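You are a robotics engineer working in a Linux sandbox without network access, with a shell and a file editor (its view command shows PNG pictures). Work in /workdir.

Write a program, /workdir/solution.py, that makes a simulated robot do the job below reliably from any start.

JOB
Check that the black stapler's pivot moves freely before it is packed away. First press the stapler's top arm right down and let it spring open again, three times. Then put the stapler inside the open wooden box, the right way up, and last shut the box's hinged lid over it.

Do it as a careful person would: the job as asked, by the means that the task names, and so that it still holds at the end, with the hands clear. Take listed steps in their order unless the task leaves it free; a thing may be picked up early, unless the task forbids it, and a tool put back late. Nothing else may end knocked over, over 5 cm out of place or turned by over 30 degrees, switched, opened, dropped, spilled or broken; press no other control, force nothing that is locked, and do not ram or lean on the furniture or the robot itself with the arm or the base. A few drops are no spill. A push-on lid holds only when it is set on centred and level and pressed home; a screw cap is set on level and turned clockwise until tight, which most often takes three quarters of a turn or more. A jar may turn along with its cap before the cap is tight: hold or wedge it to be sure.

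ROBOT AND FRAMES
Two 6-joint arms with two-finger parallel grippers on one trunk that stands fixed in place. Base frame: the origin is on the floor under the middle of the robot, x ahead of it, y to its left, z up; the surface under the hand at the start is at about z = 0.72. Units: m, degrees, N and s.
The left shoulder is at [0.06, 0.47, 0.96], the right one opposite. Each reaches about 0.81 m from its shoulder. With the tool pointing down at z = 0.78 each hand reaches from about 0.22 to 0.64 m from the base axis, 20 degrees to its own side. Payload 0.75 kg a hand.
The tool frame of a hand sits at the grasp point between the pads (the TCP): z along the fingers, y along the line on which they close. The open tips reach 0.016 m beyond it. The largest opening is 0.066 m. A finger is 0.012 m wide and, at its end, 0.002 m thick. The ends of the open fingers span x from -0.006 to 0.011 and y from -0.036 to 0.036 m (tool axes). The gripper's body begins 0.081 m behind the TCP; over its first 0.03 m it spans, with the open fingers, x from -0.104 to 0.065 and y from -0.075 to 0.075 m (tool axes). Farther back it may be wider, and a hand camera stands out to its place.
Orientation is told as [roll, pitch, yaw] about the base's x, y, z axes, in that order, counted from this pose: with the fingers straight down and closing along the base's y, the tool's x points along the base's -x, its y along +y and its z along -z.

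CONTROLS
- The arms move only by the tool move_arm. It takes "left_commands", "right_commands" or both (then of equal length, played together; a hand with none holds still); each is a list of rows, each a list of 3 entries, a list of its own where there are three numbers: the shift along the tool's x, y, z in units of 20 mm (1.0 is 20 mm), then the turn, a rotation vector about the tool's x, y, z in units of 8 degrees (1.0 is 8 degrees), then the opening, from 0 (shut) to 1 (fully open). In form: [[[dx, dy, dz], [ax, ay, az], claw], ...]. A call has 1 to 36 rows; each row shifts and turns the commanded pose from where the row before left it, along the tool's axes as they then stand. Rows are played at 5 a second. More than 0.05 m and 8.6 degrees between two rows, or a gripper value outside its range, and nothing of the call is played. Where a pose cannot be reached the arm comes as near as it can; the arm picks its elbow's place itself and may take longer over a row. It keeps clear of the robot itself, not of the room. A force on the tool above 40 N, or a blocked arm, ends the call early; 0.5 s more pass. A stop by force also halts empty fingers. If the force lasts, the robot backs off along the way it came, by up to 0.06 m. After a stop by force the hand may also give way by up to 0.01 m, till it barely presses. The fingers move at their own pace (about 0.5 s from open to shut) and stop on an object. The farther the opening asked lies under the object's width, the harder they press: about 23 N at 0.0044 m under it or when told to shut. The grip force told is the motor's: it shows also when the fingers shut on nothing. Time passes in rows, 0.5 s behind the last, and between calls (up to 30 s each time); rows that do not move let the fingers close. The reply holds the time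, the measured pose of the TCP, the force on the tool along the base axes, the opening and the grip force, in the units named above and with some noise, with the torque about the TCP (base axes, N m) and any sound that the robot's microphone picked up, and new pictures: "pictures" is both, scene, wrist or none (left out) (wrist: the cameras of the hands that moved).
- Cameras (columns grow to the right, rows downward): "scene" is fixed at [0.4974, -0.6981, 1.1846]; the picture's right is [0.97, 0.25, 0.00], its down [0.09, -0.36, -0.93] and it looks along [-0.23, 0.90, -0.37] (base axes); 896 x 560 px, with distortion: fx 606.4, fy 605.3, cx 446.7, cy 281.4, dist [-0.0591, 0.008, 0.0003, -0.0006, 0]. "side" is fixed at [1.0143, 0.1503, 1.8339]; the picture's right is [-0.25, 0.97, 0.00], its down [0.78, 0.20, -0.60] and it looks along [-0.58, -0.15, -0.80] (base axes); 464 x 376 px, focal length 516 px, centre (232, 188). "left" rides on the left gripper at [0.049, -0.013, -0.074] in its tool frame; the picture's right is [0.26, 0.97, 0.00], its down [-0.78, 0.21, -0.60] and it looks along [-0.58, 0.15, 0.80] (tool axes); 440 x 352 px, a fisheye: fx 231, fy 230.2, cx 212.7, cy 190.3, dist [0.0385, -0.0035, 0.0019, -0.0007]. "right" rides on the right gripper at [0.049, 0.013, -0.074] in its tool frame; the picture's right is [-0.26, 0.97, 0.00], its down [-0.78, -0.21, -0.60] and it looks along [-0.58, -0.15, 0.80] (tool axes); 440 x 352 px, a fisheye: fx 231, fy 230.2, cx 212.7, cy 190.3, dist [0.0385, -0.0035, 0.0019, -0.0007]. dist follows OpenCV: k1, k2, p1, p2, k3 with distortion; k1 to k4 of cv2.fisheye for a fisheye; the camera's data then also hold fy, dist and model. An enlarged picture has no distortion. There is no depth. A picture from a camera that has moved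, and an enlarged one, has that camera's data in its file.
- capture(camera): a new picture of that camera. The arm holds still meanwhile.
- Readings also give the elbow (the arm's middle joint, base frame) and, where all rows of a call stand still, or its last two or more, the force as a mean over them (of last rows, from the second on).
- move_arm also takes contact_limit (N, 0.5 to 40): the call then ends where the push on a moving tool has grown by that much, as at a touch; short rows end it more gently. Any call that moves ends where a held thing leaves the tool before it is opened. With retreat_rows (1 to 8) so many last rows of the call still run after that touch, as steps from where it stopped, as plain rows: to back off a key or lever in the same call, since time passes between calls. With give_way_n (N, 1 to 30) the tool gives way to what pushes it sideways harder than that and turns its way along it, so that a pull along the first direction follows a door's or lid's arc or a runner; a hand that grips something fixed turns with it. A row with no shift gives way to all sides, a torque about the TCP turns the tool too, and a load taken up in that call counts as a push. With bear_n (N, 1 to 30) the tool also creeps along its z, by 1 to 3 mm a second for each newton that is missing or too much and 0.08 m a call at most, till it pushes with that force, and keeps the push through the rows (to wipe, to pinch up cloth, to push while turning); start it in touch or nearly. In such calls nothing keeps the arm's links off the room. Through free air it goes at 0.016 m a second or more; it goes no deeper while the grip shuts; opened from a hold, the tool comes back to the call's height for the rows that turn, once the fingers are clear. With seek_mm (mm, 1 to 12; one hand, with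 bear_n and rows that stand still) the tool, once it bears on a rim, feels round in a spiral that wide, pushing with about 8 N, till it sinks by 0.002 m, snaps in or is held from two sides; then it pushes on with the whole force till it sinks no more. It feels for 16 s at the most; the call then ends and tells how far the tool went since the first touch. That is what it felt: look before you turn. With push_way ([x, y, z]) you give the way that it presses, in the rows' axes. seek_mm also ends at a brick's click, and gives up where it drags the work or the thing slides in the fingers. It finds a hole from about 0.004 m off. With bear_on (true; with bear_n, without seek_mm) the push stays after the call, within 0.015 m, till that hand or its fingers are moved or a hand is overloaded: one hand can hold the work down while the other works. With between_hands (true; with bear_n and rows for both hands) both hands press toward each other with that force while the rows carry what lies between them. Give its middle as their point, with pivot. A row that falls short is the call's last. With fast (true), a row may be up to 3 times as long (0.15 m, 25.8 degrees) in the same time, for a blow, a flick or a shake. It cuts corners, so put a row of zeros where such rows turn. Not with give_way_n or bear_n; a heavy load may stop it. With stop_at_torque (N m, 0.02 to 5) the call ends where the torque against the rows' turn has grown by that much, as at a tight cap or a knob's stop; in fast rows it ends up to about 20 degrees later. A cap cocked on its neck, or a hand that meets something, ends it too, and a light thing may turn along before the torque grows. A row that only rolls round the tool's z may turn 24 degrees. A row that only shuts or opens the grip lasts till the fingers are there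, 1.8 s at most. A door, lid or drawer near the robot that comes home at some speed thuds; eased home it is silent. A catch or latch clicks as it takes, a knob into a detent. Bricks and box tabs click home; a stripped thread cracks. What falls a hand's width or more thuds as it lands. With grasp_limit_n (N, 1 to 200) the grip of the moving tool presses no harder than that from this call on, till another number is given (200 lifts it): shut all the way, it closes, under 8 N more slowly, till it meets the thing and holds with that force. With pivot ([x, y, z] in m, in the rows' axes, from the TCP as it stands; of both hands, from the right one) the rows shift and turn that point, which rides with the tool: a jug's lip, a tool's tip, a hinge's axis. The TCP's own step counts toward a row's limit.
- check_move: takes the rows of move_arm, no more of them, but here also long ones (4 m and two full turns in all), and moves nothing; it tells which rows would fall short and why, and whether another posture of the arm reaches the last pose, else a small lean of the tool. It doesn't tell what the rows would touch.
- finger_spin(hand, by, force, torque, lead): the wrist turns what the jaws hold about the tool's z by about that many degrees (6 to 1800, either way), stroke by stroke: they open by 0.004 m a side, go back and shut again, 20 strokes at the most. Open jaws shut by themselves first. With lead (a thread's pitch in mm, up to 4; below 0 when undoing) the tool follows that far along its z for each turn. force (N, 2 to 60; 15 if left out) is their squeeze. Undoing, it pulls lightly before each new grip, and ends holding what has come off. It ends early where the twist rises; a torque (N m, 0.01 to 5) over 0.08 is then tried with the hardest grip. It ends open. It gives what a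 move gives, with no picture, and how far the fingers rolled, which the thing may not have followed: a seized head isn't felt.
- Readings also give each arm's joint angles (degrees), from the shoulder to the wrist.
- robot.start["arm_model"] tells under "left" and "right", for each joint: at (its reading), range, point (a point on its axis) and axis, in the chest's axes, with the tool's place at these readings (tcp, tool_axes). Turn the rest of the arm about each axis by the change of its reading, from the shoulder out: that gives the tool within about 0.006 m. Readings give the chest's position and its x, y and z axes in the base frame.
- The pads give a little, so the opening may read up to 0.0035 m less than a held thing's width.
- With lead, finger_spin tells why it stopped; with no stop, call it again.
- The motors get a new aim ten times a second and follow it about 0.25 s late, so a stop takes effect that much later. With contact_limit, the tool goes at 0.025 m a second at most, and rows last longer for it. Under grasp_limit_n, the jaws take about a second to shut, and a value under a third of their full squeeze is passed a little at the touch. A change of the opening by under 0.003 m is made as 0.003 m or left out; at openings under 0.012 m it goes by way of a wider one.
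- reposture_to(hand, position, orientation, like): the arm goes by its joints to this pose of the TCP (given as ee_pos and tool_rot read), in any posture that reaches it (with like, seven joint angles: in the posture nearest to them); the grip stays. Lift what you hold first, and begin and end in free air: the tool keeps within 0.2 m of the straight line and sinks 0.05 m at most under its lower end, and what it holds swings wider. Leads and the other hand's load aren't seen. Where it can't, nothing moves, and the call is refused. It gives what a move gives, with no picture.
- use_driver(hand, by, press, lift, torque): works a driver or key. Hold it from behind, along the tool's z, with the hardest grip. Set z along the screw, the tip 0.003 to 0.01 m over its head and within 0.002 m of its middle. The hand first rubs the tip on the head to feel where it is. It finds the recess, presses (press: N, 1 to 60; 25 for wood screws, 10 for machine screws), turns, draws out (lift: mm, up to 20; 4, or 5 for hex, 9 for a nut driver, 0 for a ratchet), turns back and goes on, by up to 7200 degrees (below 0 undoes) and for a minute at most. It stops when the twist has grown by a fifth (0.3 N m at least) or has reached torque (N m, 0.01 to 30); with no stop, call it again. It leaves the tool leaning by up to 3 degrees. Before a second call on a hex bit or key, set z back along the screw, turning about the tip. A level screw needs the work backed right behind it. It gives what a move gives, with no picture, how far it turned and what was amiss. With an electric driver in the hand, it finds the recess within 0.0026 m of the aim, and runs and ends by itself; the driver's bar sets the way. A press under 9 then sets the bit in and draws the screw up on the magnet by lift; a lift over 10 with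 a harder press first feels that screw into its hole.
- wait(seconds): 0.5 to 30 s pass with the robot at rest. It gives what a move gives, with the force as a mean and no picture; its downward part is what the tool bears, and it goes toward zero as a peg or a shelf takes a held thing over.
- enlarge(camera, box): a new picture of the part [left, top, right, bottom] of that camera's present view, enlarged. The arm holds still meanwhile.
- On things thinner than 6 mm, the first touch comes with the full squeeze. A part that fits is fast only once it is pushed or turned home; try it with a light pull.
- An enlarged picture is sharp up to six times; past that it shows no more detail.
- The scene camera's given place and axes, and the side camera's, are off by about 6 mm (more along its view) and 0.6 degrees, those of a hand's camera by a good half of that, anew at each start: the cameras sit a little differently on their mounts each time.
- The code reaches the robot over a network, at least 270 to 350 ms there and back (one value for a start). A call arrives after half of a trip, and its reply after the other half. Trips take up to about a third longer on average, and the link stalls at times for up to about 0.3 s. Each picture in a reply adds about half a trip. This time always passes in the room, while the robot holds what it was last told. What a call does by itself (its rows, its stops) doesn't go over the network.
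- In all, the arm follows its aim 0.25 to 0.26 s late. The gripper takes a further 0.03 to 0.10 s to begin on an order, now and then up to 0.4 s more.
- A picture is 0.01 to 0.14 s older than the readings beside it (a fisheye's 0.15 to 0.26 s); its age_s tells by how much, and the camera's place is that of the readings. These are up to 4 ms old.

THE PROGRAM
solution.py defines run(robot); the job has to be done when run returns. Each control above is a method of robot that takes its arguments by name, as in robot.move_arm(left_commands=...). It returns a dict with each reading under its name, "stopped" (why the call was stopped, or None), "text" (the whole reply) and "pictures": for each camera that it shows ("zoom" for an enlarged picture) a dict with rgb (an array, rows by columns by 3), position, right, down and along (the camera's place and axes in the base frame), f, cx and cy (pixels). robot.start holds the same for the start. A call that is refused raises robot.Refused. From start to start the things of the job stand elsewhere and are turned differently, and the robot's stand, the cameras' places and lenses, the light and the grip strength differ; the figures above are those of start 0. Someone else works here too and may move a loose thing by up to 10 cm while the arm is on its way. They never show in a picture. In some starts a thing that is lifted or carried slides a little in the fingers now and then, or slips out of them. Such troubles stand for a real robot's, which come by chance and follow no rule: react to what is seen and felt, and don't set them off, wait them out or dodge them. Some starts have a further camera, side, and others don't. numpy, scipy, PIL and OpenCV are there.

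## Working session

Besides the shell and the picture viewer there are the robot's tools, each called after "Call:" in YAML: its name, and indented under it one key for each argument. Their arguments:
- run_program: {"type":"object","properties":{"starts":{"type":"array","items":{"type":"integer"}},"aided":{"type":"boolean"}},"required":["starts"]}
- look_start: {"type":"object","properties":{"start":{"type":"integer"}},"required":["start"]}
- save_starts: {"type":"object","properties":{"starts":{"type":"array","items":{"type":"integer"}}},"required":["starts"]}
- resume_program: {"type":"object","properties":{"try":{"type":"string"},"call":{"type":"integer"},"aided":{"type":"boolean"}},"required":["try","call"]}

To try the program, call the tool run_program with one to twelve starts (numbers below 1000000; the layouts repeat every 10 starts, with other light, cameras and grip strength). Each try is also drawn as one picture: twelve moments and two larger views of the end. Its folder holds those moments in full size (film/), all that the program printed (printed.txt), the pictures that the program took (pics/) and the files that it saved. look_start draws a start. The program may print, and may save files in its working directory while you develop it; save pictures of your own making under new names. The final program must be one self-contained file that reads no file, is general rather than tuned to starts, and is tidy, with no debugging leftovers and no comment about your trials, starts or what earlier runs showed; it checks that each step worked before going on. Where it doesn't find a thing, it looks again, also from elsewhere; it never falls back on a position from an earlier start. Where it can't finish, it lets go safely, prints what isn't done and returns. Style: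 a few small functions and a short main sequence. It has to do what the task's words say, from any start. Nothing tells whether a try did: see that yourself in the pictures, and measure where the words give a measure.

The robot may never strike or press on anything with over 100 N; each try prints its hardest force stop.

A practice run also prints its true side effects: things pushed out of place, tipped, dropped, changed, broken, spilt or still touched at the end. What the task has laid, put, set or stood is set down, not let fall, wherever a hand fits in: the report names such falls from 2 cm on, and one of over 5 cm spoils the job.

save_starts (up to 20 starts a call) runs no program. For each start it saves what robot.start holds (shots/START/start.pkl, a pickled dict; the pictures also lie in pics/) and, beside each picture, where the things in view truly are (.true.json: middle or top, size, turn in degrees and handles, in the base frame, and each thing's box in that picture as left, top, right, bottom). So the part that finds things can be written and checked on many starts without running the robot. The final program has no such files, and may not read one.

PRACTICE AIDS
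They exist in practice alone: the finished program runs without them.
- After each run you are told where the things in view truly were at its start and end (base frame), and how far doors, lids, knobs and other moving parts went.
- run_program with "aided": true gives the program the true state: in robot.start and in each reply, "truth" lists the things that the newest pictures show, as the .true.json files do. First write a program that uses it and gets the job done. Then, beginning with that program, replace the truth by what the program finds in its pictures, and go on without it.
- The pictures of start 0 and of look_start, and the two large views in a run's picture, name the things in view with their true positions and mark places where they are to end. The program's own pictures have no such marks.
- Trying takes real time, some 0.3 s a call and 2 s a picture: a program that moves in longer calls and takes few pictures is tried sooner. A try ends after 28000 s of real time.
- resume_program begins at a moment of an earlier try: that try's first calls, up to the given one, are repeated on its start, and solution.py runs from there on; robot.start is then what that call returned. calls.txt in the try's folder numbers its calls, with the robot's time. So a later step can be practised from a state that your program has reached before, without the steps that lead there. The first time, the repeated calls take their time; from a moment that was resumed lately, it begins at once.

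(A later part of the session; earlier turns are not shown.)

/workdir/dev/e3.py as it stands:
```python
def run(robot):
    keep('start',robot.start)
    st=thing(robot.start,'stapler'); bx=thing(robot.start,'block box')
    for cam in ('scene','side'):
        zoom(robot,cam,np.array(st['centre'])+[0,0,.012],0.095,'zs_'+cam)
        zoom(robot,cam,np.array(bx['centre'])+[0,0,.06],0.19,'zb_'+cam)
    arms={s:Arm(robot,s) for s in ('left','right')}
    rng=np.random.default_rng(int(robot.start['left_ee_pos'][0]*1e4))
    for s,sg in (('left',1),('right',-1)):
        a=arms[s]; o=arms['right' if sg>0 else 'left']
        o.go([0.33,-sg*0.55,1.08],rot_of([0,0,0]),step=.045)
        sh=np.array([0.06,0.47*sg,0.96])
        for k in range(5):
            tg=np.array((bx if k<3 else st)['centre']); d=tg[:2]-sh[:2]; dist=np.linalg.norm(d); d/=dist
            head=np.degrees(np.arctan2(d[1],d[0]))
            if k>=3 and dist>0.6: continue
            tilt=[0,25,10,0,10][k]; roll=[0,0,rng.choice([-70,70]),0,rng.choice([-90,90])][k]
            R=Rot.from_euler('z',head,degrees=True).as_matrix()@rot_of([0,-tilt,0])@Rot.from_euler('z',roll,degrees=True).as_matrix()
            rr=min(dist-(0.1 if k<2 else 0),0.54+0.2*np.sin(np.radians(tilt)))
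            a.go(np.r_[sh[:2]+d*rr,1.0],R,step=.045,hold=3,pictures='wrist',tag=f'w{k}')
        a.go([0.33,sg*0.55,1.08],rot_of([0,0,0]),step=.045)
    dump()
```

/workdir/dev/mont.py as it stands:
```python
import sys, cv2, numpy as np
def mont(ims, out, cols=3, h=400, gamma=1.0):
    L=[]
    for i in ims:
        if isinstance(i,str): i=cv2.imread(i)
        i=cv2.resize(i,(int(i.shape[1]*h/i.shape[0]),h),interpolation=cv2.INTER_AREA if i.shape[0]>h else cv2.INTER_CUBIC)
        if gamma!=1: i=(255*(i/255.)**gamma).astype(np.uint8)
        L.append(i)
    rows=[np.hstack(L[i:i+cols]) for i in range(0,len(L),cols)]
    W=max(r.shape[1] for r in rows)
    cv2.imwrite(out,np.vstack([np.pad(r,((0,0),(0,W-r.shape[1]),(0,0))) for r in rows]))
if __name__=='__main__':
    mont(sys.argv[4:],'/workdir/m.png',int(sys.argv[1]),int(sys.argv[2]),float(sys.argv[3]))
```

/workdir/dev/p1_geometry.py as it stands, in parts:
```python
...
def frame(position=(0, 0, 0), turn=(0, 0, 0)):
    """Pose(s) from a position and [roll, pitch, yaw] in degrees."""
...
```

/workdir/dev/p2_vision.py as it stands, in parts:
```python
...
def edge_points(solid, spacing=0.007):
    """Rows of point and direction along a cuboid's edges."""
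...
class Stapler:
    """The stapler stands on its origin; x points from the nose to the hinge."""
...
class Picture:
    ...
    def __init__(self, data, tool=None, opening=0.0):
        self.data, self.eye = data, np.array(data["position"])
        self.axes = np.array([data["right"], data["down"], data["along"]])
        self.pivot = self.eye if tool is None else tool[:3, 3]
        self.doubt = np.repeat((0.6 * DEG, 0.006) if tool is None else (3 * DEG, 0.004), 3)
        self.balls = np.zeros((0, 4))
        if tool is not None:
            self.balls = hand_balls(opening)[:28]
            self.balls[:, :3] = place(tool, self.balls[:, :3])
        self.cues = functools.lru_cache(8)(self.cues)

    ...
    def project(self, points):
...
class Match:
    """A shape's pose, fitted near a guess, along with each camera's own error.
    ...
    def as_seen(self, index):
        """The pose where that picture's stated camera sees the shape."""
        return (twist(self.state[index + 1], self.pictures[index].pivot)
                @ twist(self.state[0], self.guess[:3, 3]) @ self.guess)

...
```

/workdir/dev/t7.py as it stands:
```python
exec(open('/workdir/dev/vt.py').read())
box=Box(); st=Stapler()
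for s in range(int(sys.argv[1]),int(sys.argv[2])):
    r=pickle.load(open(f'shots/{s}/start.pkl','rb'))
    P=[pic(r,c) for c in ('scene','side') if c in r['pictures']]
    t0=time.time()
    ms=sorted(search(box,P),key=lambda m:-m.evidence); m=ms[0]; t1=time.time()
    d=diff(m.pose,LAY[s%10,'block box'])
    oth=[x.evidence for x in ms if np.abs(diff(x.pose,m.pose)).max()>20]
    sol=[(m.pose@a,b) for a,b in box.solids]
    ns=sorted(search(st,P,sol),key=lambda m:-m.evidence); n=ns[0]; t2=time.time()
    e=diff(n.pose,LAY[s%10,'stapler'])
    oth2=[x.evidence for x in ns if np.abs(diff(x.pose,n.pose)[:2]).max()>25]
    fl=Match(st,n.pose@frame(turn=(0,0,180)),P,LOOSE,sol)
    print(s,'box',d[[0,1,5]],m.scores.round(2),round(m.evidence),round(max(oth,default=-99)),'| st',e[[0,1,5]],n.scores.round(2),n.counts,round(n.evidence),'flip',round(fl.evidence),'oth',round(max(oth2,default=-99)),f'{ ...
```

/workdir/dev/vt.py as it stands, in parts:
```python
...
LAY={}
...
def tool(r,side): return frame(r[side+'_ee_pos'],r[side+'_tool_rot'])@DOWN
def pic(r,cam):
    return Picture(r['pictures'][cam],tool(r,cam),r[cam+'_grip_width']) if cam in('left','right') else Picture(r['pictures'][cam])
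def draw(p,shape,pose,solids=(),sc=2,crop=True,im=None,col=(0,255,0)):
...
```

```bash
cd /workdir; export OMP_NUM_THREADS=1 OPENBLAS_NUM_THREADS=1; sed -i "s/for c in ('scene','side') if/for c in sys.argv[3].split(',') if/" dev/t7.py
(python3 dev/t7.py 0 20 scene > /tmp/a.txt &  python3 dev/t7.py 20 40 scene > /tmp/b.txt; wait); cat /tmp/a.txt /tmp/b.txt | cut -c1-125
cat > dev/t8.py <<'E'
exec(open('/workdir/dev/vt.py').read())
box=Box(); st=Stapler(); ims=[]
for d in sorted(glob.glob('runs/004_*'))+['runs/002_start6']:
    s=int(d[-1]); log=pickle.load(open(d+'/log.pkl','rb'))
    for t,r,k in log:
        if (t in('w3','w4') or '002' in d) and k.get('side') in r.get('pictures',{}):
            side=k['side']; p=pic(r,side); G=LAY[s,'stapler']; doubt=np.array([1e-4,1e-4,.015,.006,.006,1e-4])
            sol=[(LAY[s,'block box']@a,b) for a,b in box.solids]
            ms=[Match(st,G,[p],doubt,sol) for i in range(3)]; fl=Match(st,G@frame(turn=(0,0,180)),[p],doubt,sol)
            m=max(ms,key=lambda m:m.evidence)
            T=m.as_seen(0); H=tool(r,side); true=G@np.linalg.inv(T)@H
            W=Rotation.from_matrix(true[:3,:3]@H[:3,:3].T).as_rotvec()/DEG
            hd=np.arctan2(H[1,3]-(.47 if side=='left' else -.47),H[0,3]-.06); Z=frame(turn=(0,0,hd/DEG))[:3,:3]
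            sp=[np.linalg.norm((x.as_seen(0)@np.linalg.inv(T)@H-H)[:3,3])*1000 for x in ms]
            print(s,side,t,round(H[2,3],2),m.scores.round(2),fl.scores.round(2),m.counts,'dp',((true-H)[:3,3]@Z*1000).round(1),'rot',(W@Z).round(1),np.round(sp,1))
            ims.append(draw(p,m.shape,T,sol,sc=3))
mont(ims,'m.png',7,260)
E
python3 dev/t8.py
```

```text
0 box [-6.1  4.9  0. ] [0.73] 123 -99 | st [ 7.6 12.7  1.3] [0.71] [127] 51 flip 15 oth -99 2.5 1.8
1 box [3.3 7.3 0.3] [0.7] 110 -99 | st [-5.8 -5.   0.4] [0.77] [133] 62 flip 18 oth -99 1.6 1.5
2 box [-0.3 -2.   0.2] [0.64] 86 -99 | st [ 0.3  8.  -0.1] [0.71] [141] 58 flip 16 oth -99 1.8 1.7
3 box [-2.5 -3.9  0.5] [0.76] 134 -99 | st [-4.   2.6 -1. ] [0.8] [145] 72 flip 21 oth -99 1.8 1.3
4 box [ 5.  -2.1  0.2] [0.72] 115 -99 | st [5.  7.7 1.2] [0.62] [136] 42 flip 10 oth -99 2.0 1.3
5 box [-4.  -9.5 -0.4] [0.74] 98 -99 | st [-5.4 -3.6 -0.3] [0.63] [134] 43 flip 11 oth -99 1.8 1.5
6 box [7.8 7.6 0.6] [0.71] 111 -99 | st [ 5.4  3.7 -0.9] [0.77] [143] 67 flip 16 oth -99 1.9 1.6
7 box [ 0.8  0.7 -0.3] [0.73] 94 -99 | st [1.2 0.1 0.1] [0.73] [141] 60 flip 16 oth -99 2.2 1.8
8 box [-3.9 -2.7  0.1] [0.67] 94 -99 | st [-0.  -5.3 -0.9] [0.78] [115] 54 flip 19 oth -99 1.9 1.7
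9 box [4.6 2.4 0.3] [0.72] 107 -99 | st [-5.3 -0.2  0.3] [0.67] [52] 19 flip 1 oth -99 1.8 1.4
10 box [-0.4 -5.6  0.1] [0.75] 142 -99 | st [-10.6  11.7   0.4] [0.73] [100] 43 flip 15 oth -99 2.0 1.5
11 box [1.6 3.1 0.8] [0.73] 87 -99 | st [-5.9  2.8 -0.7] [0.75] [137] 61 flip 17 oth -99 1.6 1.3
12 box [-1.7  6.9 -0.1] [0.59] 59 -99 | st [3.3 4.  0.8] [0.63] [84] 28 flip 6 oth -99 1.0 0.7
13 box [5.6 6.5 0. ] [0.69] 97 -99 | st [ 0.5  6.8 -0.1] [0.69] [122] 48 flip 12 oth -99 1.8 1.6
14 box [-1.9 -4.4 -0. ] [0.84] 103 -99 | st [ 1.7 -3.1  0.5] [0.64] [102] 35 flip -1 oth -99 1.8 1.6
15 box [-3.8  7.6  0.5] [0.72] 74 -99 | st [ 1.2 -1.2  0.4] [0.76] [119] 55 flip 9 oth -99 1.7 1.3
16 box [ 2.9 22.6 -0.1] [0.67] 94 -99 | st [-10.1  23.1  -1.8] [0.81] [137] 70 flip 17 oth -99 1.9 1.5
17 box [-8.4  4.5  0.1] [0.75] 133 -99 | st [ 4.3 10.5 -0.4] [0.74] [155] 65 flip 64 oth -99 1.7 1.5
18 box [13.   3.7 -1. ] [0.73] 109 -99 | st [ 9.8  8.3 -0.4] [0.75] [120] 54 flip 12 oth -99 1.8 1.6
19 box [11.2  4.4  0.5] [0.69] 101 -99 | st [ -7.5 -11.7  -0.3] [0.69] [47] 18 flip 3 oth -99 1.7 1.4
20 box [11.7  5.9  1.5] [0.76] 152 70 | st [  3.  -14.7   1.2] [0.73] [92] 40 flip 15 oth -99 3.5 2.0
21 box [-2.1  2.3  0.6] [0.76] 90 -99 | st [-5.7 18.1  0.5] [0.68] [141] 54 flip 14 oth -99 1.9 1.8
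22 box [6.5 1.4 0.1] [0.67] 107 -99 | st [  5.7 -11.8 179.7] [0.73] [138] 58 flip 60 oth -99 2.4 2.0
23 box [11.5  9.8  0.7] [0.71] 104 42 | st [  0.6 -27.5  -1.7] [0.67] [123] 42 flip 11 oth -99 2.0 1.5
24 box [-3.7  6.2  0.1] [0.84] 102 -99 | st [-4.2  4.3  0.3] [0.62] [95] 31 flip 1 oth -99 2.1 1.8
25 box [-9.2 -5.2  0.5] [0.69] 111 -99 | st [-8.7 -8.7  2.1] [0.74] [128] 54 flip 2 oth -99 1.9 1.3
26 box [ 1.4 -8.2  0.4] [0.68] 95 -99 | st [ 11.2 -18.2  -0.4] [0.8] [134] 66 flip 16 oth -99 1.9 1.5
27 box [-0.5 -1.9  0.6] [0.63] 66 -99 | st [2.2 1.3 0.2] [0.7] [124] 49 flip 9 oth -99 1.8 1.4
28 box [ 3.6 -0.  -0.5] [0.72] 86 -99 | st [5.7 5.1 0.9] [0.79] [125] 60 flip 13 oth -99 1.8 1.5
29 box [4.5 0.9 0.1] [0.71] 120 -99 | st [-5.3  3.5  1.1] [0.7] [110] 44 flip -36 oth -99 1.8 1.2
30 box [-0.3 -0.9  0.4] [0.66] 97 -99 | st [1.7 6.9 0.4] [0.7] [126] 50 flip 7 oth -99 1.9 1.3
31 box [-10.3  -9.8   0.1] [0.74] 95 -99 | st [16.6 33.1  5.5] [0.63] [139] 46 flip 8 oth -99 2.1 1.8
32 box [-9.3  5.1  0.5] [0.58] 62 -99 | st [-7.5  7.6  0.3] [0.67] [110] 41 flip 7 oth -99 1.6 1.3
33 box [ 8.6 -7.6  0.9] [0.7] 102 -99 | st [-17.3   6.5   0.1] [0.73] [122] 52 flip 13 oth -99 1.8 1.6
34 box [-4.3  1.5 -0.4] [0.71] 111 -99 | st [-4.7 -2.5 -1.1] [0.64] [147] 50 flip 12 oth -99 1.8 1.3
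35 box [ 5.2 -9.3  0.4] [0.78] 89 -99 | st [11.4 -7.3 -0.1] [0.76] [118] 54 flip 12 oth -99 1.5 1.2
36 box [10.2 16.7  0.1] [0.67] 93 -99 | st [-0.1 16.2 -1.3] [0.78] [137] 65 flip 15 oth -99 1.8 1.5
37 box [-6.3 -6.1  0.4] [0.72] 98 -99 | st [ -3.7 -10.    0.8] [0.71] [145] 58 flip 16 oth -99 2.1 2.0
38 box [ 2.6  2.2 -0.4] [0.67] 90 -99 | st [ 4.7  4.9 -0.3] [0.75] [125] 56 flip 16 oth -99 1.7 1.3
39 box [18.7  1.6 -0.2] [0.6] 87 -99 | st [ -3.8 -13.3   0.1] [0.74] [115] 50 flip 13 oth -99 1.5 1.0
0 left w3 0.99 [0.75] [0.75] [94] dp [ 1.2 -1.4 -5.9] rot [ 1.3 -1.1 -3. ] [0. 0. 0.]
0 left w4 0.99 [0.76] [0.73] [95] dp [-3.8  2.1 -4. ] rot [ 1.2 -1.5 -2.7] [0. 0. 0.]
1 left w3 1.0 [0.67] [0.67] [94] dp [0.8 5.7 3.5] rot [ 3.1 -2.4  1.1] [0. 0. 0.]
1 left w4 1.0 [0.71] [0.69] [123] dp [-0.7  5.2  1.8] rot [ 1.8 -2.1  1. ] [0.2 0.  0.2]
2 left w3 1.0 [0.7] [0.68] [93] dp [ 5.9 -3.4  4.9] rot [-2.  -1.7 -4.5] [0. 0. 0.]
2 left w4 0.99 [0.72] [0.71] [90] dp [ 4.9 -3.6  2.7] rot [-1.9 -2.  -4.3] [0. 0. 0.]
2 right w3 1.0 [0.74] [0.73] [97] dp [ 0.9 -3.1 -4.3] rot [-5.4 -1.1  4. ] [0. 0. 0.]
2 right w4 0.99 [0.75] [0.74] [94] dp [ 8.4 -0.2 -4.1] rot [-7.4  0.4  4. ] [0. 0. 0.]
3 left w3 0.99 [0.74] [0.73] [93] dp [-2.5 -1.  -2.1] rot [ 0.8 -1.  -0. ] [0. 0. 0.]
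3 left w4 0.99 [0.76] [0.73] [131] dp [ 0.7  5.  -4.4] rot [-0.9 -0.7 -0.2] [0.  0.  0.8]
5 left w3 0.99 [0.71] [0.7] [90] dp [-4.3  4.2  0.9] rot [-0.3  1.5  2.6] [0. 0. 0.]
5 left w4 0.99 [0.71] [0.72] [159] dp [-6.7  3.9 -3. ] rot [-1.3  2.3  2.7] [3.3 0.  0. ]
8 left w3 0.99 [0.75] [0.74] [94] dp [-10.6   6.6  -3.2] rot [2.1 0.1 0.1] [0. 0. 0.]
8 left w4 0.99 [0.76] [0.75] [92] dp [-1.3  3.9 -4.7] rot [ 1.6 -0.2  0.2] [0. 0. 0.]
6 left hover 0.92 [0.74] [0.7] [115] dp [4.1 1.3 4.2] rot [-1.4 -3.2  0.9] [0.  0.1 0.2]
6 left h2 0.88 [0.73] [0.72] [114] dp [ 5.5 -2.8 -4.4] rot [-2.  -3.5  0.7] [0.  0.7 0. ]
6 left h3 0.84 [0.71] [0.7] [56] dp [ 8.7 -6.8 -6. ] rot [-0.7 -1.9  0.3] [0.7 0.  0.7]
6 left dn 0.83 [0.7] [0.67] [55] dp [ 7.9 -6.5 -5.6] rot [-0.8 -2.2  0.3] [0. 0. 0.]
6 left dn 0.82 [0.7] [0.69] [52] dp [ 8.2 -7.  -4.9] rot [-0.8 -2.2  0.5] [0. 0. 0.]
6 left dn 0.8 [0.71] [0.61] [49] dp [ 8.3 -7.4 -4.2] rot [-0.8 -2.   0.7] [0. 0. 0.]
6 left dn 0.79 [0.72] [0.65] [45] dp [ 9.9 -8.7 -0.6] rot [ 0.5 -0.2  1. ] [0.1 0.  0. ]
6 left dn 0.78 [0.7] [0.72] [46] dp [ 9.8 -9.5  5.9] rot [0.8 1.7 0.2] [0.4 0.9 0. ]
6 left up 0.85 [0.69] [0.67] [52] dp [ 7.3 -6.2 -7.8] rot [-0.8 -1.7  0.8] [0. 0. 0.]
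```

View /workdir/m.png

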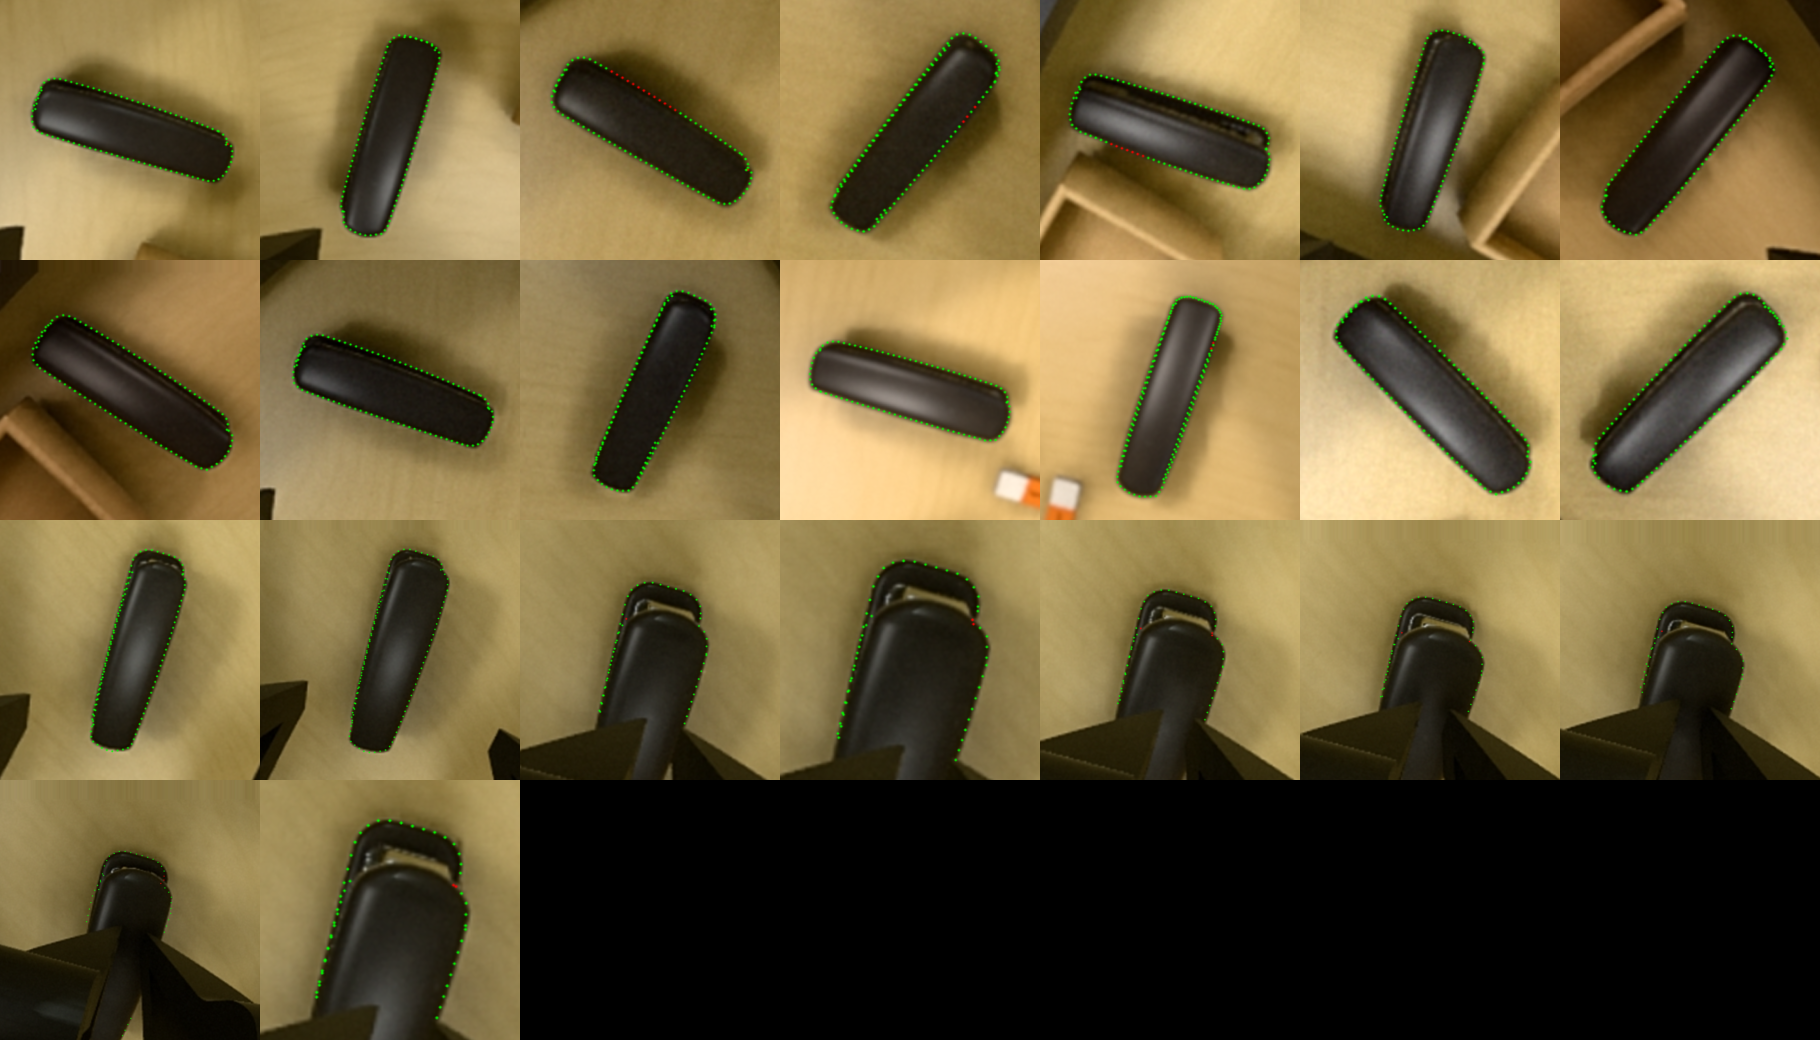

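```bash
cd /workdir; export OMP_NUM_THREADS=1 OPENBLAS_NUM_THREADS=1; cat > dev/t9.py <<'E'
exec(open('/workdir/dev/vt.py').read())
ims=[]
for s in (0,2,11,24):
    r=pickle.load(open(f'shots/{s}/start.pkl','rb'))
    if s==0: print([(j['range']) for j in r['arm_model']['left']['joints']] if 'joints' in r['arm_model']['left'] else r['arm_model']['left'])
    for c in('scene','side'):
        p=pic(r,c); im=(255*(p.data['rgb'][...,::-1]/255.)**.55).astype(np.uint8).copy()
        P=edge_points(SHELF,.01)[:,:3]; P=P[(P-p.eye)@p.axes[2]>.1]
        for a,b in zip(*p.project(P)): cv2.circle(im,(int(a),int(b)),1,(0,255,0),-1)
        ims.append(im)
mont(ims,'m.png',4,330)
for s in range(0,40,3):
    r=pickle.load(open(f'shots/{s}/start.pkl','rb')); print(s,r['chest position'],r['left_ee_pos'],r['right_ee_pos'],np.round(r['pictures']['scene']['position'],2),np.round(r['pictures']['side']['position'],2))
E
python3 dev/t9.py
```

```text
{'at': [35.23, 13.28, 0.0, 82.99, -0.05, 84.45, 35.08], 'range': [[-175.0, 175.0], [-104.0, 70.0], [0.0, 0.0], [2.0, 178.0], [-175.0, 175.0], [-105.0, 126.0], [-175.0, 175.0]], 'point': [[0.06, 0.47, -0.048], [0.06, 0.47, 0.0], [0.06, 0.47, 0.0], [0.1636, 0.3968, 0.2783], [0.326, 0.2821, 0.2564], [0.4072, 0.2248, 0.2455], [0.4062, 0.2256, 0.1408]], 'axis': [[0.0, 0.0, -1.0], [0.5769, 0.8168, 0.0], [0.0, 0.0, 0.0], [0.5769, 0.8168, 0.0], [-0.8119, 0.5734, 0.1093], [0.577, 0.8168, 0.0009], [0.0099, -0.0081, 0.9999]], 'slides': [False, False, False, False, False, False, False], 'tcp': [0.4053, 0.2264, 0.0458], 'tool_axes': [[-1.0, 0.0018, 0.0091], [0.0019, 1.0, 0.0081], [-0.0091, 0.0081, -0.9999]]}
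0 [0.0, 0.0003, 0.9599] [0.4053, 0.2265, 1.0058] [0.2785, -0.0799, 1.0711] [ 0.5  -0.7   1.18] [1.01 0.15 1.83]
3 [-0.0, 0.0002, 0.9601] [0.3862, 0.316, 1.0417] [0.3518, -0.0393, 1.0046] [ 0.73 -0.64  1.12] [ 0.93 -0.63  1.7 ]
6 [-0.0002, -0.0, 0.9601] [0.3077, 0.1757, 1.0924] [0.3327, -0.1204, 1.0047] [1.17 0.16 1.07] [0.77 0.51 1.46]
9 [0.0, 0.0, 0.9601] [0.2942, 0.1975, 1.1204] [0.3443, -0.0815, 1.0044] [ 1.04 -0.19  1.13] [0.6  0.63 1.35]
12 [0.0002, 0.0001, 0.96] [0.2902, -0.007, 1.0029] [0.2909, -0.3582, 1.1021] [0.73 0.33 1.2 ] [ 0.28 -0.72  1.43]
15 [-0.0, 0.0001, 0.9601] [0.3232, 0.1448, 1.0454] [0.3413, -0.0923, 1.0041] [1.08 0.08 1.17] [ 0.32 -0.68  1.33]
18 [-0.0002, -0.0001, 0.96] [0.2982, 0.1913, 1.0999] [0.3467, -0.0712, 1.0051] [0.23 0.76 1.25] [0.89 0.3  1.43]
21 [0.0001, -0.0002, 0.9599] [0.3304, 0.2573, 1.093] [0.3535, -0.0194, 1.0033] [ 0.88 -0.43  1.09] [0.64 0.53 1.55]
24 [0.0001, 0.0, 0.96] [0.3192, 0.2708, 1.1321] [0.2871, -0.04, 1.0511] [0.03 0.76 1.22] [ 0.57 -0.54  1.32]
27 [-0.0, 0.0001, 0.96] [0.3774, 0.1798, 1.0055] [0.3248, -0.141, 1.0622] [0.34 0.73 1.12] [0.94 0.19 1.32]
30 [-0.0001, -0.0001, 0.9599] [0.3047, 0.1812, 1.1179] [0.3338, -0.1171, 1.0048] [ 0.29 -0.7   1.21] [ 0.87 -0.78  1.53]
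33 [0.0, -0.0001, 0.9599] [0.3813, 0.3057, 1.0687] [0.2869, -0.0439, 1.0681] [ 1.11 -0.15  1.26] [0.77 0.43 1.58]
36 [0.0002, 0.0001, 0.9599] [0.3155, 0.1622, 1.1028] [0.2739, -0.0961, 1.0805] [1.13 0.24 1.12] [0.46 0.52 1.56]
39 [-0.0001, -0.0002, 0.9601] [0.3138, 0.1641, 1.0447] [0.2723, -0.0992, 1.0812] [-0.11 -0.55  1.2 ] [0.63 0.61 1.36]
```

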